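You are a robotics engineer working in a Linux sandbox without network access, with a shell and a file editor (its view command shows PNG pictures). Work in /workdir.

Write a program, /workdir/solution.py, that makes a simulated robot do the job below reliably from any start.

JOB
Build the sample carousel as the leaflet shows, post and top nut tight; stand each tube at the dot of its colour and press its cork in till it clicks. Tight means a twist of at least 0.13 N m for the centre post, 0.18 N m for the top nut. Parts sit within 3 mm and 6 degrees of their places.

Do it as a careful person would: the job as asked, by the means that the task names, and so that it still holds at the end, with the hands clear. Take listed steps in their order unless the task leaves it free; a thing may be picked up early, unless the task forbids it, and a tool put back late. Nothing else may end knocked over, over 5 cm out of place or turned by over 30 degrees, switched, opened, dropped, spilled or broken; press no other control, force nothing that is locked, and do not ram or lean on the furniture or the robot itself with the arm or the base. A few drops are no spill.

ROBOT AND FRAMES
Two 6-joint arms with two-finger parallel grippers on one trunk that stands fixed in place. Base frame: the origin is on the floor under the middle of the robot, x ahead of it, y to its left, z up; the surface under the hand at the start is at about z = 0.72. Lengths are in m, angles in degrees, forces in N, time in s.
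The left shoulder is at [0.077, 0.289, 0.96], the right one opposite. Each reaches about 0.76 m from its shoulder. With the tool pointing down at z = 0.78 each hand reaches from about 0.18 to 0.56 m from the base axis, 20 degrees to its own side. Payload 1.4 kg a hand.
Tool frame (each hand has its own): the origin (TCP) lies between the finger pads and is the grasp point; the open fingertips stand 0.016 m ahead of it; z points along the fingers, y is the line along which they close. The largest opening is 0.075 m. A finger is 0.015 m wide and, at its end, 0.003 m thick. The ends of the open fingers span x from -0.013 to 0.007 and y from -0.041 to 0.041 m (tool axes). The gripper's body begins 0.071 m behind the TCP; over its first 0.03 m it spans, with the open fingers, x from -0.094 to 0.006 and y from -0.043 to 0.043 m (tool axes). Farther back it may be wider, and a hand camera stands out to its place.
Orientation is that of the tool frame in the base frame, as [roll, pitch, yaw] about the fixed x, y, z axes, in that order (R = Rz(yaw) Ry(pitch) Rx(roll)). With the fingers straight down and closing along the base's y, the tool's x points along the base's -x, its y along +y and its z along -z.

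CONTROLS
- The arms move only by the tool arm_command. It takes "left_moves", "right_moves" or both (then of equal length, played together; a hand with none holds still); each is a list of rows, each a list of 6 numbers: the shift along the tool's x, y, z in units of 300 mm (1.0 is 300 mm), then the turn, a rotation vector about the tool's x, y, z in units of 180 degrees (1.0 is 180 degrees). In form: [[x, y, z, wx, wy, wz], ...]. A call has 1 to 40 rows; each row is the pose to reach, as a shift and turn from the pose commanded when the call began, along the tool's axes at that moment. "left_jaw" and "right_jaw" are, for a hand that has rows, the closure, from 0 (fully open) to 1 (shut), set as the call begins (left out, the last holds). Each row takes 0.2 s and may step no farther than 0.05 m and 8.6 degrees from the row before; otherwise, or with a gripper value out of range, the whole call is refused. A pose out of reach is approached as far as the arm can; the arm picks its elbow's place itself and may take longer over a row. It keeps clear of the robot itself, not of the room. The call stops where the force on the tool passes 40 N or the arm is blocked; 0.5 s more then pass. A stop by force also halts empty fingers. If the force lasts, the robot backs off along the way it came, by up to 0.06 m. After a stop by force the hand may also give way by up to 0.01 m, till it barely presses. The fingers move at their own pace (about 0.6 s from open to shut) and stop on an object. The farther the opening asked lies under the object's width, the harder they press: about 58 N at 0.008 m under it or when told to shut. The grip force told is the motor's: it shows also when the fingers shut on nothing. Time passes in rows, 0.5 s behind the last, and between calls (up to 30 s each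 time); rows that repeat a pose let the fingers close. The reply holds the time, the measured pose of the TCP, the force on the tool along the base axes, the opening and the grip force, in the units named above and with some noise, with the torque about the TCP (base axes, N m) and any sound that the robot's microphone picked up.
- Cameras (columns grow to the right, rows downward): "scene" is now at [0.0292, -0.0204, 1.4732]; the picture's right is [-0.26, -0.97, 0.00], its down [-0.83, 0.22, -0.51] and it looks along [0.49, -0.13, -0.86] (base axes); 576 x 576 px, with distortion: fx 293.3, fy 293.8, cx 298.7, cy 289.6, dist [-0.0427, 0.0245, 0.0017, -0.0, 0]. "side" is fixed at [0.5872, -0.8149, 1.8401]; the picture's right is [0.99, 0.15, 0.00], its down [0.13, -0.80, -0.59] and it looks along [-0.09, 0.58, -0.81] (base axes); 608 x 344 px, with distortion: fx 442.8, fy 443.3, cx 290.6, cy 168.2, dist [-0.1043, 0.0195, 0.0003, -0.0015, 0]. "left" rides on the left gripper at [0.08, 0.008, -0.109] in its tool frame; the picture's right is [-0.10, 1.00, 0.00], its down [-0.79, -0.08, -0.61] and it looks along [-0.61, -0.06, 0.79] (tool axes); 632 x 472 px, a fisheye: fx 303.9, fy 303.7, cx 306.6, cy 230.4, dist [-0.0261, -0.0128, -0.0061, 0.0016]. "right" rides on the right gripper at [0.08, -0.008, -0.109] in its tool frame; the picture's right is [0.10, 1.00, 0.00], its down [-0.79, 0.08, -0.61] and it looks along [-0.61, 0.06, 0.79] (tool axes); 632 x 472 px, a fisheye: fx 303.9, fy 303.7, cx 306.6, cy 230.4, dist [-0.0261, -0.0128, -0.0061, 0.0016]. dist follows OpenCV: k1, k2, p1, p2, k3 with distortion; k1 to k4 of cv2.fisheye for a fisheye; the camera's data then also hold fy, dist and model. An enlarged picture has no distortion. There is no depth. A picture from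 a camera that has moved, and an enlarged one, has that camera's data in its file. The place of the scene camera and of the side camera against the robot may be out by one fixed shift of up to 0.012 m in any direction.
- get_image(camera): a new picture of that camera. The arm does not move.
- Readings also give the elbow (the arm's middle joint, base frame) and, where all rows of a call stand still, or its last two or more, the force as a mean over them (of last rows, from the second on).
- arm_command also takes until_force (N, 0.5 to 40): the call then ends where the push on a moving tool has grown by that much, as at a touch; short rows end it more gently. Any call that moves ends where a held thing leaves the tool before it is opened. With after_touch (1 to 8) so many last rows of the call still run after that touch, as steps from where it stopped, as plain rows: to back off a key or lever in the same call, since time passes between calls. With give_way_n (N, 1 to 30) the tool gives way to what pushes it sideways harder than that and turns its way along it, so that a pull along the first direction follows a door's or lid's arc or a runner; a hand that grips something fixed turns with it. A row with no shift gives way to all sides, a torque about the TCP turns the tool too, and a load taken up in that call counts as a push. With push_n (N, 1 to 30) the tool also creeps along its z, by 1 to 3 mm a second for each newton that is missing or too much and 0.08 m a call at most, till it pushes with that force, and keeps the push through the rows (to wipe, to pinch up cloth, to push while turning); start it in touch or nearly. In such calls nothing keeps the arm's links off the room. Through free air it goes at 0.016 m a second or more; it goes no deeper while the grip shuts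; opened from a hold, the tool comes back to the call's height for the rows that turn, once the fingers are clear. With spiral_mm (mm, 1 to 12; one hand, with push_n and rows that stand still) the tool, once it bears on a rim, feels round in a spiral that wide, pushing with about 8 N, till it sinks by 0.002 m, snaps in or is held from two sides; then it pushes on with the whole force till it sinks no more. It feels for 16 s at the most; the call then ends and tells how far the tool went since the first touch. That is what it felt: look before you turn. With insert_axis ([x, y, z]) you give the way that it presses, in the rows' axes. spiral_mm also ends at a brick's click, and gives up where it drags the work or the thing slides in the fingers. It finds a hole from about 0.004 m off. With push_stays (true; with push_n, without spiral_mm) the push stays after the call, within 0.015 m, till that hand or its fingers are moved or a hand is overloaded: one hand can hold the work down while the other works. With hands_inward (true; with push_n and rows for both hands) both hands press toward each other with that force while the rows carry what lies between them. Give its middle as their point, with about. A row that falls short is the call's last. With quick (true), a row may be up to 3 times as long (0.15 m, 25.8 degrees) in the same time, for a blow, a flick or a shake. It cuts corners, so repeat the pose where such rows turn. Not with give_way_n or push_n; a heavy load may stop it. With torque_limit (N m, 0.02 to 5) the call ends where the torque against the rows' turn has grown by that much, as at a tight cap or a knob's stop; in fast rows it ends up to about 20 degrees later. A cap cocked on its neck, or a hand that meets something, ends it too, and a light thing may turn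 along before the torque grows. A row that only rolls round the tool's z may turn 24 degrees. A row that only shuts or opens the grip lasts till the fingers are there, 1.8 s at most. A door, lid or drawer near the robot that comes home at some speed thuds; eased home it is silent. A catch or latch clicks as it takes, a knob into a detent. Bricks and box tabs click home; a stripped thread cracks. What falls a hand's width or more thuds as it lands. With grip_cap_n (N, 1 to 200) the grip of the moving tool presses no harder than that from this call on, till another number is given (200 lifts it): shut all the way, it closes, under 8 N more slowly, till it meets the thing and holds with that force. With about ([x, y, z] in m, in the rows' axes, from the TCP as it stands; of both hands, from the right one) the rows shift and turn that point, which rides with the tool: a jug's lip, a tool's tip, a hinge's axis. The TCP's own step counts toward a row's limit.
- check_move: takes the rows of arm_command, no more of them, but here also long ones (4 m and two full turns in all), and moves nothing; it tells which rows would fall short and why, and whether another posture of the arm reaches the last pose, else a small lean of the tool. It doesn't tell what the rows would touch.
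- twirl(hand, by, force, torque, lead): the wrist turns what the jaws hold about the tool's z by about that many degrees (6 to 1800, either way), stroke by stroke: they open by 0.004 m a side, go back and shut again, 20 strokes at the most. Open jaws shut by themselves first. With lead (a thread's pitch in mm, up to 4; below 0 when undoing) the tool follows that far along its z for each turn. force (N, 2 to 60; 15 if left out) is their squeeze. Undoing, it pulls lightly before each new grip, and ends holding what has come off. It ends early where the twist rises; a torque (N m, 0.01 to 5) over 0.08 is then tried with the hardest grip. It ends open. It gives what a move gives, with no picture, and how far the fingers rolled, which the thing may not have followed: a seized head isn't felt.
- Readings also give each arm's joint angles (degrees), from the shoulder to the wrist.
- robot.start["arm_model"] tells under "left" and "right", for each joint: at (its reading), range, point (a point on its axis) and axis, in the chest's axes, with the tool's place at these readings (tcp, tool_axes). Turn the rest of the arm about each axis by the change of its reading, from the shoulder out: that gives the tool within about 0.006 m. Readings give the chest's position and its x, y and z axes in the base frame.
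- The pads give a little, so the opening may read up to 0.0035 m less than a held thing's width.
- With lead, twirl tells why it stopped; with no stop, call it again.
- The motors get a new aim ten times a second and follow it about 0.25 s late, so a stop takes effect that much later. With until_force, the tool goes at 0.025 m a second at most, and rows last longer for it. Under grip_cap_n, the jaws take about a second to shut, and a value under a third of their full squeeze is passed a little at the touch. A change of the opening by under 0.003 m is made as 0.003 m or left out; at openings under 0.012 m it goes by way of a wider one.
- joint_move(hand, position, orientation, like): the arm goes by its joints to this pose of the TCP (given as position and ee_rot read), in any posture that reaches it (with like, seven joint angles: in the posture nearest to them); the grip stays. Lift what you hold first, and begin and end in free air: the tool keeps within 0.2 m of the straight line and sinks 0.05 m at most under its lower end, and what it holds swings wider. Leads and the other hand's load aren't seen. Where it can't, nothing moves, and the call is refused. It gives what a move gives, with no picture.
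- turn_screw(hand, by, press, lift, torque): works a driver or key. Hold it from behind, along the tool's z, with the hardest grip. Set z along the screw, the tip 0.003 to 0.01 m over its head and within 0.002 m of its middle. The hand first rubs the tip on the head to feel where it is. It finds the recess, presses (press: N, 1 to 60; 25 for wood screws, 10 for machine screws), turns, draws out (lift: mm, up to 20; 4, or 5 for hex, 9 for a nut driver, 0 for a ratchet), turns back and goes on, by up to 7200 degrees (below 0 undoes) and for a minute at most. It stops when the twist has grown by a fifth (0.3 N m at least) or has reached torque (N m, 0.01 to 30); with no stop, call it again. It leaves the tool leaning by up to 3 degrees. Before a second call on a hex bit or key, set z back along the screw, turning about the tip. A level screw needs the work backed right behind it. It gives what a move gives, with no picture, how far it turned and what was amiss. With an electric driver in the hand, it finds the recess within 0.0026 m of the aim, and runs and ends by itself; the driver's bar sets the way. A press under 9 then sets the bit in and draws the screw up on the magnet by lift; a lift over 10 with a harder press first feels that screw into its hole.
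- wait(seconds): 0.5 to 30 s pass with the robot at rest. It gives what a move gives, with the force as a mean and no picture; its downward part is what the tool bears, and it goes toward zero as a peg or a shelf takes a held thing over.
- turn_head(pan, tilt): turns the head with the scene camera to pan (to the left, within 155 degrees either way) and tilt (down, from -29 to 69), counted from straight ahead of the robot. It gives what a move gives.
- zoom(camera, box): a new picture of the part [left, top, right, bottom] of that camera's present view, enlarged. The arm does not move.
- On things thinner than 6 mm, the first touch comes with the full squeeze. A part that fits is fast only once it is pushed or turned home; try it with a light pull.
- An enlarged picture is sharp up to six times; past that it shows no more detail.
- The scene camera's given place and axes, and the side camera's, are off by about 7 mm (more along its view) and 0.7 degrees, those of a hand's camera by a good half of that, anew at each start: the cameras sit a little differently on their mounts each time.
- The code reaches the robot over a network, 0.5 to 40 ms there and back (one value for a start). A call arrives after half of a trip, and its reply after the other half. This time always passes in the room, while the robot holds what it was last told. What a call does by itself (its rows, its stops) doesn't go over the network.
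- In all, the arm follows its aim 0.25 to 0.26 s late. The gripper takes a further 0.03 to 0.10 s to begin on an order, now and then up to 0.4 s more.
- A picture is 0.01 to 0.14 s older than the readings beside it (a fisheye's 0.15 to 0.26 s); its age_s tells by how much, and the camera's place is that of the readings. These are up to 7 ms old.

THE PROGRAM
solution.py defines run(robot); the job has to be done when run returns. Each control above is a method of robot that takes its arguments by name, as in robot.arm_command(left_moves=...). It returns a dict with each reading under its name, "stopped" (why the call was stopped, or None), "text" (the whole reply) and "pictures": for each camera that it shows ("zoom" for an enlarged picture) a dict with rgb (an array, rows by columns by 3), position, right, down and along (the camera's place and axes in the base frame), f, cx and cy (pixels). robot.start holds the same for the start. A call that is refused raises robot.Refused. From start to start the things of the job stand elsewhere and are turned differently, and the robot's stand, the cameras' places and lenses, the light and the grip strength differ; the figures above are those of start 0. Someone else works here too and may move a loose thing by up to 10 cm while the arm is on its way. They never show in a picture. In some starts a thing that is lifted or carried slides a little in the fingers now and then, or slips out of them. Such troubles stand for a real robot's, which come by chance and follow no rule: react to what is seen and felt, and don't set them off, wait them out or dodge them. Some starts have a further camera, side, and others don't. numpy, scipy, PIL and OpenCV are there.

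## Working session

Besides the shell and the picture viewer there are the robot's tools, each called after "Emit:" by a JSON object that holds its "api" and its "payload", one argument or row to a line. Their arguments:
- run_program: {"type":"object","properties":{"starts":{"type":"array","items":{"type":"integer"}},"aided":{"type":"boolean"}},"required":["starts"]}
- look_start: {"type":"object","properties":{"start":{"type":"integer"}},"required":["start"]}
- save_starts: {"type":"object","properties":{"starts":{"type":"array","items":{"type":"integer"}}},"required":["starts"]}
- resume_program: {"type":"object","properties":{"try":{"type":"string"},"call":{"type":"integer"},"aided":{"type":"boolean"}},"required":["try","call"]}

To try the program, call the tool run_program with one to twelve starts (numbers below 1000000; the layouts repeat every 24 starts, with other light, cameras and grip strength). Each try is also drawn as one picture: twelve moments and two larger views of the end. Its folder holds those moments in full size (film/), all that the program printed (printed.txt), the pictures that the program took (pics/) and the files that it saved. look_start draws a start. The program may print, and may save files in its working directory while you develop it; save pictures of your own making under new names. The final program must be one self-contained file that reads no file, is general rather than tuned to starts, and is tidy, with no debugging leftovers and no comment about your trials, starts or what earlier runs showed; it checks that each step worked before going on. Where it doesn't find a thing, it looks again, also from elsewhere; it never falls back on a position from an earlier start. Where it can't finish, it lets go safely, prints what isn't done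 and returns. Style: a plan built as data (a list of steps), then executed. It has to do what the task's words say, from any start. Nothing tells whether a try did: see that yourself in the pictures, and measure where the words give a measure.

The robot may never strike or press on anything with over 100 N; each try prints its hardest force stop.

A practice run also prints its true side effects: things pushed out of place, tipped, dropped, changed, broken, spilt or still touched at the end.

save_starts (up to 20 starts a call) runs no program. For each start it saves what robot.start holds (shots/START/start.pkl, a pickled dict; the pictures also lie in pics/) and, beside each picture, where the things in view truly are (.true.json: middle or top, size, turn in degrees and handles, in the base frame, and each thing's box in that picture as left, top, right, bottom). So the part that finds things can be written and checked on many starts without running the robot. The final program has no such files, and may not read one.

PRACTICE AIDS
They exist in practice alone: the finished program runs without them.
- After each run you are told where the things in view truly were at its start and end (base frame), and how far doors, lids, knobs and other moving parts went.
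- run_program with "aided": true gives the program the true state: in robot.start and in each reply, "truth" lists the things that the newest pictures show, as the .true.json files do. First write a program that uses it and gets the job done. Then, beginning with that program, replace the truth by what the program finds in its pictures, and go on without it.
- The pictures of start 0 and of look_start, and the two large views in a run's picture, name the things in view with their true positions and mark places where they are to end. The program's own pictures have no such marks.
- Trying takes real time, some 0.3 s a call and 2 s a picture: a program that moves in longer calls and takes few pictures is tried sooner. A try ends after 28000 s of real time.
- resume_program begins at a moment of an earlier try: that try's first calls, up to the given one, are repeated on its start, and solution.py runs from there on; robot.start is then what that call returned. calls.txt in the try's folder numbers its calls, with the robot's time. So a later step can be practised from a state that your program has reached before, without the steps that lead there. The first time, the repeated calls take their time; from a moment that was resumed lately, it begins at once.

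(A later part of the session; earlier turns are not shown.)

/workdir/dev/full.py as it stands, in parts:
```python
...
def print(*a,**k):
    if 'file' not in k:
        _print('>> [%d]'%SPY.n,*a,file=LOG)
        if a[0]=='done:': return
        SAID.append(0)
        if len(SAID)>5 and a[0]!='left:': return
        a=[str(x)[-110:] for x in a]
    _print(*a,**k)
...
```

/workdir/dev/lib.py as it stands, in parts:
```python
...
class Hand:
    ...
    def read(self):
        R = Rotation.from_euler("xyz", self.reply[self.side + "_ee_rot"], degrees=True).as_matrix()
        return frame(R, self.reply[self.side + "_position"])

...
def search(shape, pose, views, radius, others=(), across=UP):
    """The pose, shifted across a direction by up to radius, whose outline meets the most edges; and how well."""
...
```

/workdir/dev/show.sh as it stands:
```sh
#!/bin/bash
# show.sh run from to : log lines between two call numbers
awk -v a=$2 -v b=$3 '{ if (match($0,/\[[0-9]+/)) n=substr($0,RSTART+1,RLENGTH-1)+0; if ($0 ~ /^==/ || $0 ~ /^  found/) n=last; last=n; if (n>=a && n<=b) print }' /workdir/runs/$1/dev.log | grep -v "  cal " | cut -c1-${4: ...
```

```bash
cd /workdir; for s in 26 29 48 51 57 25; do echo "== $s"; grep -h '>>\|!!' runs/025_start$s/dev.log 2>/dev/null| grep -v snap | cut -c1-200 | head -40; done
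```

```text
== 26
>> [87] done: make room around the base
>> [132] trouble with 'stand the post on the base's stud': the post is not where it was
>> [178] trouble with 'stand the post on the base's stud': no grip takes the post toward its place
>> [222] trouble with 'stand the post on the base's stud': no grip takes the post toward its place
>> [266] trouble with 'stand the post on the base's stud': no grip takes the post toward its place
>> [306] trouble with 'stand the post on the base's stud': no grip takes the post toward its place
>> [312] left: 19
== 29
>> [86] done: make room around the base
>> [130] done: stand the post on the base's stud
>> [229] done: tighten the post
>> [229] trouble with 'slide the disc onto the post': no grip takes the disc toward its place
  [271 arm_command] !! {'right hand out of reach, approached as far as the arm can': "row 12 (row 12: the arm would meet the robot's body; short by 0.01 m and 2.0 degrees)"}
  [273 arm_command] !! {'right hand out of reach, approached as far as the arm can': "row 1 (row 1: the arm would meet the robot's body; short by 0.007 m and 1.0 degrees)"}
  [275 arm_command] !! {'right hand out of reach, approached as far as the arm can': "row 1 (row 1: the arm would meet the robot's body; short by 0.009 m and 1.0 degrees)"}
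>> [276] trouble with 'slide the disc onto the post': the right hand does not get where it should
  [318 arm_command] !! {'right hand out of reach, approached as far as the arm can': "row 7 (row 7: the arm would meet the robot's body; short by 0.028 m and 4.0 degrees)"}
  [320 arm_command] !! {'right hand out of reach, approached as far as the arm can': "row 1 (row 1: the arm would meet the robot's body; short by 0.012 m and 2.0 degrees)"}
  [322 arm_command] !! {'right hand out of reach, approached as far as the arm can': "row 1 (row 1: the arm would meet the robot's body; short by 0.018 m and 3.0 degrees)"}
>> [323] trouble with 'slide the disc onto the post': the right hand does not get where it should
  [365 arm_command] !! {'right hand out of reach, approached as far as the arm can': "row 7 (row 7: the arm would meet the robot's body; short by 0.019 m and 3.0 degrees)"}
  [367 arm_command] !! {'right hand out of reach, approached as far as the arm can': "row 1 (row 1: the arm would meet the robot's body; short by 0.015 m and 2.0 degrees)"}
  [369 arm_command] !! {'right hand out of reach, approached as far as the arm can': "row 1 (row 1: the arm would meet the robot's body; short by 0.013 m and 2.0 degrees)"}
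>> [370] trouble with 'slide the disc onto the post': the right hand does not get where it should
  [412 arm_command] !! {'right hand out of reach, approached as far as the arm can': "row 12 (row 12: the arm would meet the robot's body; short by 0.005 m and 1.0 degrees)"}
  [414 arm_command] !! {'right hand out of reach, approached as far as the arm can': "row 1 (row 1: the arm would meet the robot's body; short by 0.008 m and 1.0 degrees)"}
  [416 arm_command] !! {'right hand out of reach, approached as far as the arm can': "row 1 (row 1: the arm would meet the robot's body; short by 0.008 m and 1.0 degrees)"}
>> [417] trouble with 'slide the disc onto the post': the right hand does not get where it should
>> [423] left: 17
== 48
>> [86] done: make room around the base
>> [154] done: stand the post on the base's stud
>> [240] done: tighten the post
>> [275] done: slide the disc onto the post
>> [299] done: set the top nut on the post
>> [460] done: tighten the top nut
>> [506] done: stand the purple tube at its dot
>> [536] done: stand the pink tube at its dot
>> [586] done: stand the blue tube at its dot
>> [633] done: stand the yellow tube at its dot
>> [678] done: stand the green tube at its dot
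>> [726] done: stand the red tube at its dot
>> [771] trouble with 'stand the orange tube at its dot': the orange tube is not where it should be
>> [840] trouble with 'stand the orange tube at its dot': the orange tube is not where it should be
>> [917] done: stand the orange tube at its dot
>> [941] trouble with 'press a cork into the purple tube': the cork is not where it should be
>> [1022] done: press a cork into the purple tube
>> [1055] done: press a cork into the pink tube
>> [1090] trouble with 'press a cork into the blue tube': the cork is not where it should be
>> [1157] trouble with 'press a cork into the blue tube': the cork is not where it should be
>> [1248] done: press a cork into the yellow tube
>> [1279] done: press a cork into the green tube
>> [1334] trouble with 'press a cork into the red tube': the left hand: stopped in row 5 (left hand): the arm was blocked; the commanded pose is now the measured one
  [1341 arm_command] !! {'stopped': 'stopped in row 3 (left hand): the arm was blocked; the commanded pose is now the measured one', 'stopped in row 3 (left hand)': 'the arm was blocked; the commanded
>> [1341] trouble with 'press a cork into the red tube': the left hand: stopped in row 3 (left hand): the arm was blocked; the commanded pose is now the measured one
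  [1346 arm_command] !! {'stopped': 'stopped in row 3 (left hand): the arm was blocked; the commanded pose is now the measured one', 'stopped in row 3 (left hand)': 'the arm was blocked; the commanded
>> [1346] trouble with 'press a cork into the orange tube': the left hand: stopped in row 3 (left hand): the arm was blocked; the commanded pose is now the measured one
  [1351 arm_command] !! {'stopped': 'stopped in row 3 (left hand): the arm was blocked; the commanded pose is now the measured one', 'stopped in row 3 (left hand)': 'the arm was blocked; the commanded
>> [1351] trouble with 'press a cork into the orange tube': the left hand: stopped in row 3 (left hand): the arm was blocked; the commanded pose is now the measured one
  [1356 arm_command] !! {'stopped': 'stopped in row 3 (left hand): the arm was blocked; the commanded pose is now the measured one', 'stopped in row 3 (left hand)': 'the arm was blocked; the commanded
>> [1356] trouble with 'press a cork into the orange tube': the left hand: stopped in row 3 (left hand): the arm was blocked; the commanded pose is now the measured one
  [1363 arm_command] !! {'stopped': 'stopped in row 3 (left hand): the arm was blocked; the commanded pose is now the measured one', 'stopped in row 3 (left hand)': 'the arm was blocked; the commanded
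>> [1363] trouble with 'press a cork into the orange tube': the left hand: stopped in row 3 (left hand): the arm was blocked; the commanded pose is now the measured one
  [1370 arm_command] !! {'stopped': 'stopped in row 3 (left hand): the arm was blocked; the commanded pose is now the measured one', 'stopped in row 3 (left hand)': 'the arm was blocked; the commanded
>> [1370] trouble with 'press a cork into the red tube': the left hand: stopped in row 3 (left hand): the arm was blocked; the commanded pose is now the measured one
  [1375 arm_command] !! {'stopped': 'stopped in row 3 (left hand): the arm was blocked; the commanded pose is now the measured one', 'stopped in row 3 (left hand)': 'the arm was blocked; the commanded
>> [1375] trouble with 'press a cork into the red tube': the left hand: stopped in row 3 (left hand): the arm was blocked; the commanded pose is now the measured one
  [1382 arm_command] !! {'stopped': 'stopped in row 3 (left hand): the arm was blocked; the commanded pose is now the measured one', 'stopped in row 3 (left hand)': 'the arm was blocked; the commanded
>> [1382] trouble with 'press a cork into the blue tube': the left hand: stopped in row 3 (left hand): the arm was blocked; the commanded pose is now the measured one
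  [1389 arm_command] !! {'stopped': 'stopped in row 3 (left hand): the arm was blocked; the commanded pose is now the measured one', 'stopped in row 3 (left hand)': 'the arm was blocked; the commanded
== 51
>> [87] done: make room around the base
>> [133] done: stand the post on the base's stud
>> [234] done: tighten the post
>> [262] done: slide the disc onto the post
>> [287] done: set the top nut on the post
  [291 wait] !! {'stopped': 'stopped (right hand): the force on the tool passed its limit at 40 N (the readings are from after the stop); the commanded pose is now the measured one', 'stopped (right h
>> [291] trouble with 'tighten the top nut': the right hand: stopped (right hand): the force on the tool passed its limit at 40 N (the readings are from after the stop); the commanded pose is now the 
>> [527] done: tighten the top nut
>> [554] done: stand the yellow tube at its dot
>> [578] trouble with 'stand the purple tube at its dot': the purple tube is not where it should be
>> [580] trouble with 'stand the purple tube at its dot': no free way for the left hand
>> [582] trouble with 'stand the pink tube at its dot': no free way for the left hand
>> [584] trouble with 'stand the pink tube at its dot': no free way for the left hand
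>> [586] trouble with 'stand the orange tube at its dot': no free way for the left hand
>> [588] trouble with 'stand the orange tube at its dot': no free way for the left hand
>> [590] trouble with 'stand the blue tube at its dot': no free way for the left hand
>> [592] trouble with 'stand the blue tube at its dot': no free way for the left hand
>> [594] trouble with 'stand the red tube at its dot': no free way for the left hand
>> [596] trouble with 'stand the red tube at its dot': no free way for the left hand
>> [598] trouble with 'stand the green tube at its dot': no free way for the left hand
>> [600] trouble with 'stand the green tube at its dot': no free way for the left hand
>> [602] trouble with 'stand the green tube at its dot': no free way for the left hand
>> [604] trouble with 'stand the green tube at its dot': no free way for the left hand
>> [606] trouble with 'stand the red tube at its dot': no free way for the left hand
>> [607] trouble with 'stand the red tube at its dot': no free way for the left hand
>> [608] trouble with 'stand the blue tube at its dot': no free way for the left hand
>> [609] trouble with 'stand the blue tube at its dot': no free way for the left hand
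>> [610] trouble with 'stand the orange tube at its dot': no free way for the left hand
>> [611] trouble with 'stand the orange tube at its dot': no free way for the left hand
>> [612] trouble with 'stand the pink tube at its dot': no free way for the left hand
>> [613] trouble with 'stand the pink tube at its dot': no free way for the left hand
>> [614] trouble with 'stand the purple tube at its dot': no free way for the left hand
>> [615] trouble with 'stand the purple tube at its dot': no free way for the left hand
>> [616] trouble with 'stand the purple tube at its dot': no free way for the left hand
>> [618] left: crash Traceback (most recent call last):
== 57
>> [104] done: make room around the base
>> [153] done: stand the post on the base's stud
>> [238] done: tighten the post
>> [262] done: slide the disc onto the post
>> [286] done: set the top nut on the post
>> [446] done: tighten the top nut
>> [474] done: stand the pink tube at its dot
>> [500] done: stand the yellow tube at its dot
  [507 arm_command] !! {'stopped': 'stopped in row 3 (left hand): the arm was blocked (forearm on something outside); the commanded pose is now the measured one', 'stopped in row 3 (left hand)': 'the 
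>> [507] trouble with 'stand the blue tube at its dot': the left hand: stopped in row 3 (left hand): the arm was blocked (forearm on something outside); the commanded pose is now the measured one
  [555 arm_command] !! {'stopped': 'stopped in row 3 (left hand): the arm was blocked (forearm on something outside); the commanded pose is now the measured one', 'stopped in row 3 (left hand)': 'the 
>> [555] trouble with 'stand the blue tube at its dot': the left hand: stopped in row 3 (left hand): the arm was blocked (forearm on something outside); the commanded pose is now the measured one
>> [622] done: stand the green tube at its dot
>> [651] done: stand the purple tube at its dot
>> [677] done: stand the orange tube at its dot
>> [703] done: stand the red tube at its dot
>> [729] done: stand the blue tube at its dot
>> [755] done: press a cork into the pink tube
>> [805] done: press a cork into the yellow tube
>> [849] done: press a cork into the blue tube
>> [875] done: press a cork into the green tube
>> [904] done: press a cork into the purple tube
  [934 arm_command] !! {'left hand out of reach, approached as far as the arm can': 'row 2 (row 2: the arm would meet the other arm; short by 0.004 m and 0.0 degrees)'}
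>> [939] trouble with 'press a cork into the orange tube': the carousel is not where it was
>> [1015] done: press a cork into the orange tube
  [1016 arm_command] !! {'left hand out of reach, approached as far as the arm can': "row 7 (row 7: the arm would meet the robot's body; short by 0.005 m and 0.0 degrees)"}
>> [1048] done: press a cork into the red tube
>> [1050] left: 0
== 25
>> [87] done: make room around the base
>> [139] done: stand the post on the base's stud
>> [240] done: tighten the post
>> [268] done: slide the disc onto the post
>> [298] done: set the top nut on the post
>> [486] done: tighten the top nut
>> [512] done: stand the pink tube at its dot
>> [534] trouble with 'stand the yellow tube at its dot': the yellow tube is not where it should be
>> [610] done: stand the yellow tube at its dot
>> [639] done: stand the purple tube at its dot
>> [665] done: stand the blue tube at its dot
>> [688] trouble with 'stand the green tube at its dot': the green tube is not where it should be
>> [764] done: stand the green tube at its dot
>> [804] trouble with 'stand the red tube at its dot': the red tube is not where it should be
>> [882] done: stand the red tube at its dot
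>> [928] trouble with 'stand the orange tube at its dot': the orange tube is not where it should be
>> [1005] done: stand the orange tube at its dot
>> [1031] done: press a cork into the pink tube
>> [1082] trouble with 'press a cork into the yellow tube': the right hand: stopped in row 6 (right hand): the arm was blocked; the commanded pose is now the measured one
  [1090 arm_command] !! {'stopped': 'stopped in row 3 (right hand): the force on the tool passed its limit at 43 N (the readings are from after the stop); the commanded pose is now the measured one', 
>> [1090] trouble with 'press a cork into the yellow tube': the right hand: stopped in row 3 (right hand): the force on the tool passed its limit at 43 N (the readings are from after the stop); the co
>> [1099] trouble with 'press a cork into the purple tube': the right hand does not get where it should
  [1105 arm_command] !! {'stopped': 'stopped in row 2 (right hand): the force on the tool passed its limit at 44 N (the readings are from after the stop); the commanded pose is now the measured one', 
>> [1105] trouble with 'press a cork into the purple tube': the right hand: stopped in row 2 (right hand): the force on the tool passed its limit at 44 N (the readings are from after the stop); the co
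  [1113 arm_command] !! {'stopped': 'stopped in row 3 (right hand): the force on the tool passed its limit at 45 N (the readings are from after the stop); the commanded pose is now the measured one', 
>> [1113] trouble with 'press a cork into the blue tube': the right hand: stopped in row 3 (right hand): the force on the tool passed its limit at 45 N (the readings are from after the stop); the comm
  [1121 arm_command] !! {'stopped': 'stopped in row 3 (right hand): the force on the tool passed its limit at 44 N (the readings are from after the stop); the commanded pose is now the measured one', 
>> [1121] trouble with 'press a cork into the blue tube': the right hand: stopped in row 3 (right hand): the force on the tool passed its limit at 44 N (the readings are from after the stop); the comm
  [1129 arm_command] !! {'stopped': 'stopped in row 3 (right hand): the force on the tool passed its limit at 45 N (the readings are from after the stop); the commanded pose is now the measured one', 
>> [1129] trouble with 'press a cork into the green tube': the right hand: stopped in row 3 (right hand): the force on the tool passed its limit at 45 N (the readings are from after the stop); the com
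  [1137 arm_command] !! {'stopped': 'stopped in row 2 (right hand): the force on the tool passed its limit at 42 N (the readings are from after the stop); the commanded pose is now the measured one', 
>> [1137] trouble with 'press a cork into the green tube': the right hand: stopped in row 2 (right hand): the force on the tool passed its limit at 42 N (the readings are from after the stop); the com
  [1143 arm_command] !! {'stopped': 'stopped in row 3 (right hand): the force on the tool passed its limit at 42 N (the readings are from after the stop); the commanded pose is now the measured one', 
>> [1143] trouble with 'press a cork into the red tube': the right hand: stopped in row 3 (right hand): the force on the tool passed its limit at 42 N (the readings are from after the stop); the comma
  [1149 arm_command] !! {'stopped': 'stopped in row 3 (right hand): the force on the tool passed its limit at 42 N (the readings are from after the stop); the commanded pose is now the measured one', 
>> [1149] trouble with 'press a cork into the red tube': the right hand: stopped in row 3 (right hand): the force on the tool passed its limit at 42 N (the readings are from after the stop); the comma
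  [1155 arm_command] !! {'stopped': 'stopped in row 3 (right hand): the force on the tool passed its limit at 42 N (the readings are from after the stop); the commanded pose is now the measured one', 
>> [1155] trouble with 'press a cork into the orange tube': the right hand: stopped in row 3 (right hand): the force on the tool passed its limit at 42 N (the readings are from after the stop); the co
  [1161 arm_command] !! {'stopped': 'stopped in row 3 (right hand): the force on the tool passed its limit at 44 N (the readings are from after the stop); the commanded pose is now the measured one', 
>> [1161] trouble with 'press a cork into the orange tube': the right hand: stopped in row 3 (right hand): the force on the tool passed its limit at 44 N (the readings are from after the stop); the co
```

```bash
cd /workdir; grep '^==' runs/025_start57/dev.log | tail -4; grep '^==' runs/025_start48/dev.log | tail -2;  ls -t dev/*.py | head -12; free -m; nproc
```

```text
== trouble: call 939, t 1451, real 2092, cpu 133
== press orange tube: call 987, t 1520, real 2207, cpu 168
== pressthe red tube: call 1015, t 1577, real 2276, cpu 170
== end: call 1050, t 1622, real 2350, cpu 173
== pressthe red tube: call 1279, t 1919, real 2809, cpu 217
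== trouble: call 1334, t 1995, real 2942, cpu 220
dev/t42.py
dev/lib.py
dev/e41.py
dev/t41.py
dev/t40.py
dev/t39.py
dev/t38.py
dev/t37.py
dev/t36.py
dev/t35.py
dev/t34.py
dev/t33.py
               total        used        free      shared  buff/cache   available
Mem:            3984         349        3625          13         243        3634
Swap:              0           0           0
2
```

```bash
cd /workdir; for f in $(ls -t dev/*.py | grep -v lib.py | head -5); do echo "#### $f"; cat $f | cut -c1-260 | head -40; done
```

```text
#### dev/t42.py
from devtools import *; from lib import *
for f in sorted(glob.glob('../runs/02[45]*/sg/*POST_recog.pkl')):
    d=load(f); p=d['pose']; v=d['view']
    if abs(p[2,2])>.5 or len(d['guesses'])<2: continue
    q=turned(p,about(UP,180),carry(p,.025*UP))
    r=[]
    for g in (p,q):
        g,a=fit(POST,g,[v],doubt_at_rest(POST,g),d['others']); r+=[a,search(POST,g,[v],.0008,d['others'])[1]]
    print(f[8:27],np.round(r,2))
#### dev/e41.py
def run(robot):
    W,_=begin(robot); L,R=W.hands
    try:
        t=W.get('nut'); h,arc=longest_stroke(W,t); G=shifted(arc[0],t.place+headroom(NUT)*UP)
        poses=W.way(h,G,.041); say('goal',h.posture(G).round(1),h.to_read(G)[:3,3]); say('aim-read',twist_of(inverse(h.read)@h.aim))
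        h.anchor()
        def rep(): say(SPY.n,h.reply['time_s'],h.read[:3,3],np.delete(h.reply['right_joint angles'],2),h.reply['right_force'],h.reply['right_torque'])
        rep()
        h.play([h.to_read(p) for p in poses],.041); rep()
        for i in range(6): h.pause(); rep()
    except Exception: rep(); traceback.print_exc(file=LOG)
#### dev/t41.py
from t38 import *
l=math.log
x=dict(t=l(2),r=l(.2),j1=l(.8),j23=l(.5),j456=l(1.85),ct=l(4),cr=l(.5),nt=l(1),nr=l(.15),n1=l(.001),n23=l(.001),n4=l(.001),n56=l(.001))
for d in pickle.load(open('calprep.pkl','rb')):
    M,m,N,doubt=system(d,dict(x,free=.1)); C=np.linalg.inv(M@M.T+N); a=C@m
    for k in range(len(m)//6):
        s=slice(6*k,6*k+6); e=np.linalg.solve(C[s,s],a[s]); chi=math.sqrt(e@C[s,s]@e); e=e*np.repeat([.7,.1],3)
        if chi>4.5: print(d['n'],k,'R' if d['side'][k] else 'L',d['J'][k].round(),'sum',d['J'][k][1:4].sum().round(),'dist %.2f'%d['dist'][k],'chi %.1f'%chi,e.round(1))
#### dev/t40.py
from t38 import *
l=math.log
def test(name,x,jd=None,root=None):
    G=[];LOO=[]
    for d in D:
        M,m,N,doubt=system(d,dict(x,free=.1))
        if jd is not None:
            for a in (0,42):
                for i in range(6):
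                    k=a+6*i+3+int(JOINT_AXES[i].argmax()); M[:,k]*=math.radians(jd[i])/doubt[k]
        C=np.linalg.inv(M@M.T+N); z=M.T@C@m; G.append(z[84:86]*100); a=C@m
        for k in range(len(m)//6):
            s=slice(6*k,6*k+6); LOO.append(np.linalg.solve(C[s,s],a[s])*np.repeat([.7,.1],3))
    G=np.linalg.norm(G,axis=1); LOO=np.array(LOO); t=np.linalg.norm(LOO[:,:3],axis=1)
    print(name,'global rms %.1f max %.1f'%(np.sqrt((G**2).mean()),G.max()),'loo median %.2f p90 %.2f max %.1f'%(np.median(t),np.percentile(t,90),t.max()))
x=dict(t=l(2),r=l(.15),j1=l(1.85),j23=l(1.85),j456=l(1.85),ct=l(4),cr=l(.5),nt=l(.7),nr=l(.1),n1=l(.001),n23=l(.001),n4=l(.001),n56=l(.001))
test('now',x)
jd=[.7,.2,.2,2.3,1.3,1.4]
test('prior',dict(x,r=l(.25)),jd)
test('prior noise',dict(x,r=l(.25),nt=l(1.),nr=l(.15)),jd)
test('prior noise2',dict(x,r=l(.25),nt=l(1.2),nr=l(.2)),jd)
y=dict(x,r=l(.25),nt=l(.9),nr=l(.07),n1=l(.075),n23=l(.15),n4=l(.03),n56=l(.12))
test('prior jn',y,jd)
test('prior jn c',dict(y,c2=.06,c3=.04,c4=.3,b2=-.3),jd)
test('prior c',dict(x,r=l(.25),nt=l(1.),nr=l(.15),c2=.06,c3=.04,c4=.3,b2=-.3),jd)
test('prior c2',dict(x,r=l(.25),nt=l(1.),nr=l(.15),c2=.06,b2=-.3),jd)
#### dev/t39.py
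from t38 import *
x=pickle.load(open('x1.pkl','rb'))
for k in 'b2 b3 b4 b5 b6 c2 c3 c4 c5'.split(): x[k]=0
x.update(z4=.05,z6=-.005)
# unknowns per arm: 42 twists + 5 compliance + 3 backlash
def rows(d):
    A=d['A']; n=len(A); tq=torques(d,x); col=np.stack([np.where(d['side'][:,None],A[:,:,42+6*i+3:42+6*i+6]@JOINT_AXES[i],A[:,:,6*i+3:6*i+6]@JOINT_AXES[i]) for i in range(6)],2)*math.radians(1)
    sc=np.tile(np.repeat([1e-3,math.radians(1)],3),7)
    E=np.concatenate([col[:,:,1:]*tq[:,None,1:],col[:,:,1:]*np.tanh(tq[:,None,1:]/.05)],2)
    M=np.concatenate([A[:,:,:42]*sc,E*(~d['side'])[:,None,None],A[:,:,42:84]*sc,E*d['side'][:,None,None],A[:,:,84:]*[.0004,.0004,1e-4,1e-4,1e-4,.5]],2).reshape(6*n,-1)
    return M,d['m'].ravel(),system(d,x)[2]
R=[rows(d) for d in D]; K=52
sig=np.r_[np.tile([1.5]*3+[.3]*3,7),[.03,.03,.2,.2,.2],[.1]*5]; sig[[5,10,16,22,29,33]]=1; sig[36:39]=4; mu=np.zeros(K)
NI=[(M.T@np.linalg.solve(N,M),M.T@np.linalg.solve(N,m),m@np.linalg.solve(N,m)+np.linalg.slogdet(N)[1]) for M,m,N in R]
for it in range(3000):
    s=np.r_[sig,sig,np.ones(6)]; u=np.r_[mu,mu,np.zeros(6)]; P=[];V=[];tot=0
    for Hs,g,c in NI:
        C=np.linalg.inv(Hs+np.diag(s**-2.)); g2=g-Hs@u; z=C@g2; P+=[z[:K]+mu,z[K:2*K]+mu]; V+=[np.diag(C)[:K],np.diag(C)[K:2*K]]
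        if it%500==0 or it==2999: tot+=(c-2*g@u+u@Hs@u-g2@z-np.linalg.slogdet(C)[1]+2*np.log(s).sum())/2
    P=np.array(P);V=np.array(V); new=P.mean(0); 
    if len(sys.argv)>1: new[:42]=0
    else: new[:42]*=1/(1+(sig[:42]/np.tile([3]*3+[.5]*3,7))**2/len(P))
    mu=new
    gam=1-V.mean(0)/sig**2; sig=np.sqrt(sig**2*.5+.5*((P-mu)**2).mean(0)/np.maximum(gam,1e-6)).clip(.003,6)
    if tot: print(it,round(tot,1))
print('mu\n',mu[:42].reshape(7,6).round(2),mu[42:].round(3)); print('sig\n',sig[:42].reshape(7,6).round(2),sig[42:].round(3))
print('left mean',P[::2].mean(0)[:42].reshape(7,6).round(1)); print('right mean',P[1::2].mean(0)[:42].reshape(7,6).round(1))
```

```bash
cd /workdir; dev/show.sh 025_start48 1318 1342 170; echo; dev/show.sh 025_start25 1066 1092 170
```

```text
  [1318] push 0 miss [ 1.5 -1.9  3.5] turn [-0.7  0.1 -0.3] Fz 0.8 Tz 0.02 w 28.6
  [1320] moved left to [ 403 -162  872] off 4.0 mm 0.4 deg F [ 0. -0. -0.] w 28.6 cpu 0.0
  [1321] fit CORK_load 0.51 at [ 402.6 -160.8  845.1] moved [-0.4  0.1  0.   0.1  0.4 -0. ]
  [1322] fit STACK_carou 0.74 at [ 453.9 -146.1  719.8] moved [-0.  -0.1 -0.  -0.3  0.3 -0.1]
  [1322] fit TUBE_on_ca 0.54 at [ 405.5 -163.3  729.5] moved [ 0.2  1.  -0.3 -0.   0.1  0. ]
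  [1323] push 0 miss [ 1.2 -0.1  4.7] turn [-0.2 -0.3  0.2] Fz 0.8 Tz -0.01 w 28.6
 [1323] work_in catch 0.0120 az 32
  [1324] push 0 miss [-1.  -1.1  0.2] turn [-0.2 -0.4 -0.1] Fz 0.7 Tz -0.02 w 28.6
  [1325] push 2 miss [-1.2 -1.   6.4] turn [-0.2 -0.4 -0. ] Fz 5.4 Tz 0.01 w 28.6
  [1326] push 0 miss [-0.7 -1.8 -3.7] turn [ 0.3 -0.3 -0. ] Fz -0.1 Tz -0.09 w 28.6
  [1327] push 0 miss [-1.  -1.3 -1.7] turn [ 0.3 -0.2 -0. ] Fz 0.3 Tz -0.02 w 28.6
  [1328] push 2 miss [-1.4  0.8 -3.9] turn [ 0.4  0.1 -0.1] Fz 1.7 Tz -0.01 w 28.6
  [1329] push 3 miss [-0.5  0.4  0.4] turn [ 0.1 -0.3 -0. ] Fz 4.2 Tz -0.02 w 28.6
  [1331] fit STACK_carou 0.76 at [ 453.2 -145.   718.5] moved [ 1.2  0.7 -1.3 -0.2  0.2  0.1]
  [1331] fit CORK_on_ca 0.32 at [ 404.3 -162.4  812.8] moved [-0.1 -0.4 -0.   0.1  0.2  0. ]
  [1332] push 16 miss [-0.7  1.5 -2. ] turn [ 0.9 -0.   0. ] Fz 15.7 Tz 0.01 w 28.6
  [1334 arm_command] !! {'stopped': 'stopped in row 5 (left hand): the arm was blocked; the commanded pose is now the measured one', 'heard': 'snap', 'stopped in row 5 (l
== trouble: call 1334, t 1995, real 2942, cpu 220
>> [1334] trouble with 'press a cork into the red tube': the left hand: stopped in row 5 (left hand): the arm was blocked; the commanded pose is now the measured one
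 [1334] free_hand left 0.0286
  [1336] push 0 miss [ -0.9   0.8 -10.3] turn [ 0.9  0.6 -0. ] Fz -1.9 Tz -0.02 w 28.6
 [1336] put_down at [528 122 720] axis [0. 0. 1.] az -20
  [1341 arm_command] !! {'stopped': 'stopped in row 3 (left hand): the arm was blocked; the commanded pose is now the measured one', 'stopped in row 3 (left hand)': 'the 
>> [1341] trouble with 'press a cork into the red tube': the left hand: stopped in row 3 (left hand): the arm was blocked; the commanded pose is now the measured one
 [1341] free_hand left 0.0288

  [1066] push 0 miss [-0.2 -2.4 -3.5] turn [-0.3  0.1 -0.2] Fz -0.1 Tz 0.00 w 28.6
  [1067] push 2 miss [ 0.8 -2.7  5.8] turn [-0.  -0.4 -0.4] Fz 5.3 Tz 0.01 w 28.6
  [1068] push 0 miss [-1.9 -3.9 -7.3] turn [-0.8  0.7 -0.2] Fz -0.8 Tz 0.03 w 28.6
  [1069] push 0 miss [-1.2 -2.7 -5. ] turn [-0.5  0.4 -0.4] Fz -0.1 Tz -0.02 w 28.6
  [1071] moved right to [467 -23 870] off 1.1 mm 0.1 deg F [ 1.  1. -1.] w 28.6 cpu 0.0
  [1072] fit CORK_load 0.59 at [468.5 -21.6 847.6] moved [ 0.  -0.1 -0.  -0.4 -0.2  0. ]
  [1073] fit STACK_carou 0.73 at [472.9  31.4 719.5] moved [-0.2 -0.8  0.3 -0.2 -0.2  0.3]
  [1073] fit TUBE_on_ca 0.68 at [469.8 -19.2 729. ] moved [-0.1  0.8  0.2  0.1  0.   0. ]
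  [1074] push 0 miss [1.3 1.1 6.3] turn [ 0.6 -0.7 -0.1] Fz 1.4 Tz 0.02 w 28.6
 [1074] work_in catch 0.0120 az 83
  [1075] push 0 miss [-0.8 -0.2  0.2] turn [-0. -0. -0.] Fz 1.6 Tz -0.01 w 28.6
  [1076] push 2 miss [-2.3 -0.6 -1.3] turn [-0.5  0.4  0. ] Fz 1.5 Tz 0.03 w 28.6
  [1077] push 3 miss [-0.8 -0.2 -0.5] turn [ 0.1 -0.2  0.1] Fz 4.0 Tz -0.01 w 28.6
  [1079] fit STACK_carou 0.72 at [471.2  31.1 717.6] moved [ 1.6 -0.7 -1.9  0.  -0.2 -0. ]
  [1079] fit CORK_on_ca 0.38 at [467.5 -20.2 811.4] moved [ 0.  -0.3 -0.1 -0.  -0.2 -0. ]
  [1080] push 16 miss [-2.2 -1.2 -3.4] turn [-0.5  0.1  0.2] Fz 17.2 Tz 0.00 w 28.6
  [1082 arm_command] !! {'stopped': 'stopped in row 6 (right hand): the arm was blocked; the commanded pose is now the measured one', 'heard': 'snap', 'stopped in row 6 (
== trouble: call 1082, t 1652, real 2442, cpu 164
>> [1082] trouble with 'press a cork into the yellow tube': the right hand: stopped in row 6 (right hand): the arm was blocked; the commanded pose is now the measured one
 [1082] free_hand left 0.0414
 [1083] free_hand right 0.0286
  [1085] push 0 miss [-1.4 -1.2 -7.8] turn [-0.4  0.7 -0. ] Fz -1.9 Tz 0.00 w 28.6
 [1085] put_down at [ 312 -145  720] axis [0. 0. 1.] az 80
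  [1090 arm_command] !! {'stopped': 'stopped in row 3 (right hand): the force on the tool passed its limit at 43 N (the readings are from after the stop); the commanded p
>> [1090] trouble with 'press a cork into the yellow tube': the right hand: stopped in row 3 (right hand): the force on the tool passed its limit at 43 N (the readings ar
 [1090] free_hand left 0.0414
 [1091] free_hand right 0.0272
```

```bash
cd /workdir; for s in 25 48 57; do grep -B1 "snap" runs/025_start$s/dev.log | grep -v '^--' | cut -c1-130; done | head -80
```

```text
  [1025] push 16 miss [-0.6 -0.1 -0.8] turn [ 0.  -0.  -0.1] Fz 15.5 Tz -0.03 w 28.6
  [1027 arm_command] !! {'heard': 'snap'}
  [1080] push 16 miss [-2.2 -1.2 -3.4] turn [-0.5  0.1  0.2] Fz 17.2 Tz 0.00 w 28.6
  [1082 arm_command] !! {'stopped': 'stopped in row 6 (right hand): the arm was blocked; the commanded pose is now the measured on
  [1016] push 16 miss [-3.   0.6 -2.3] turn [-0.   0.8  0.2] Fz 15.9 Tz -0.02 w 28.8
  [1018 arm_command] !! {'heard': 'snap'}
  [1049] push 16 miss [ -2.6  -1.3 -11.9] turn [-0.7  0.7 -0.2] Fz 13.3 Tz 0.08 w 28.6
  [1051 arm_command] !! {'heard': 'snap'}
  [1242] push 16 miss [ 2.3  1.7 -2.2] turn [ 0.5 -0.  -0. ] Fz 16.3 Tz 0.06 w 28.6
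  [1244 arm_command] !! {'heard': 'snap'}
  [1273] push 16 miss [ 0.4 -0.4 -2.1] turn [-0.1  0.4 -0. ] Fz 17.4 Tz -0.01 w 28.8
  [1275 arm_command] !! {'heard': 'snap'}
  [1332] push 16 miss [-0.7  1.5 -2. ] turn [ 0.9 -0.   0. ] Fz 15.7 Tz 0.01 w 28.6
  [1334 arm_command] !! {'stopped': 'stopped in row 5 (left hand): the arm was blocked; the commanded pose is now the measured one
  [749] push 16 miss [-1.7  0.7 -1. ] turn [0.  0.7 0. ] Fz 16.6 Tz -0.03 w 28.7
  [751 arm_command] !! {'heard': 'snap'}
  [799] push 16 miss [-2.3  1.3 -0.6] turn [-0.3  0.4  0.2] Fz 15.9 Tz 0.02 w 28.4
  [801 arm_command] !! {'heard': 'snap'}
  [843] push 16 miss [-1.2 -0.8 -2.3] turn [ 0.4  0.5 -0.4] Fz 17.3 Tz -0.04 w 28.4
  [845 arm_command] !! {'heard': 'snap'}
  [869] push 16 miss [-2.  -0.5 -0.1] turn [ 0.2  0.7 -0.4] Fz 14.6 Tz 0.00 w 28.7
  [871 arm_command] !! {'heard': 'snap'}
  [898] push 16 miss [-1.5 -1.2 -2.9] turn [-0.3  0.5 -0.1] Fz 18.1 Tz 0.00 w 28.4
  [900 arm_command] !! {'heard': 'snap'}
  [1009] push 16 miss [-2.   1.3 -1.6] turn [-0.2  0.6  0.2] Fz 16.4 Tz -0.01 w 28.4
  [1011 arm_command] !! {'heard': 'snap'}
  [1043] fit CORK_on_ca 0.30 at [331.7 109.5 813. ] moved [ 0.4 -0.1 -0.1 -0.2  0.3 -0. ]
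  [1044 arm_command] !! {'heard': 'snap'}
```

```bash
cd /workdir; cp -r src src_bak6; grep -h "  cal " runs/02[45]*/dev.log | awk '{print $NF}' | sort -n | tail -8; python3 - <<'E'
import re,glob,numpy as np
A=[]
for f in glob.glob('runs/02[45]*/dev.log'):
    L=open(f).read().split('\n')
    for i,l in enumerate(L[:-1]):
        if '_recog' in l and 'push 0 miss' in L[i+1]:
            A.append([float(x) for x in re.search(r'miss \[(.*?)\]',L[i+1]).group(1).split()])
A=np.array(A); print(len(A)); print(np.sort(np.hypot(A[:,0],A[:,1]))[-8:].round(1), np.sort(A[:,2])[-8:], np.sort(A[:,2])[:5])
E
```

```text
9.0
9.6
9.8
9.8
10.0
10.2
10.3
10.8
104
[ 3.2  3.4  3.7  4.1  4.2  5.5 18.6 19.5] [ 4.2  5.2  5.5  6.1  7.  11.3 16.3 17.2] [-2.3 -1.5 -1.3 -1.1 -1. ]
```

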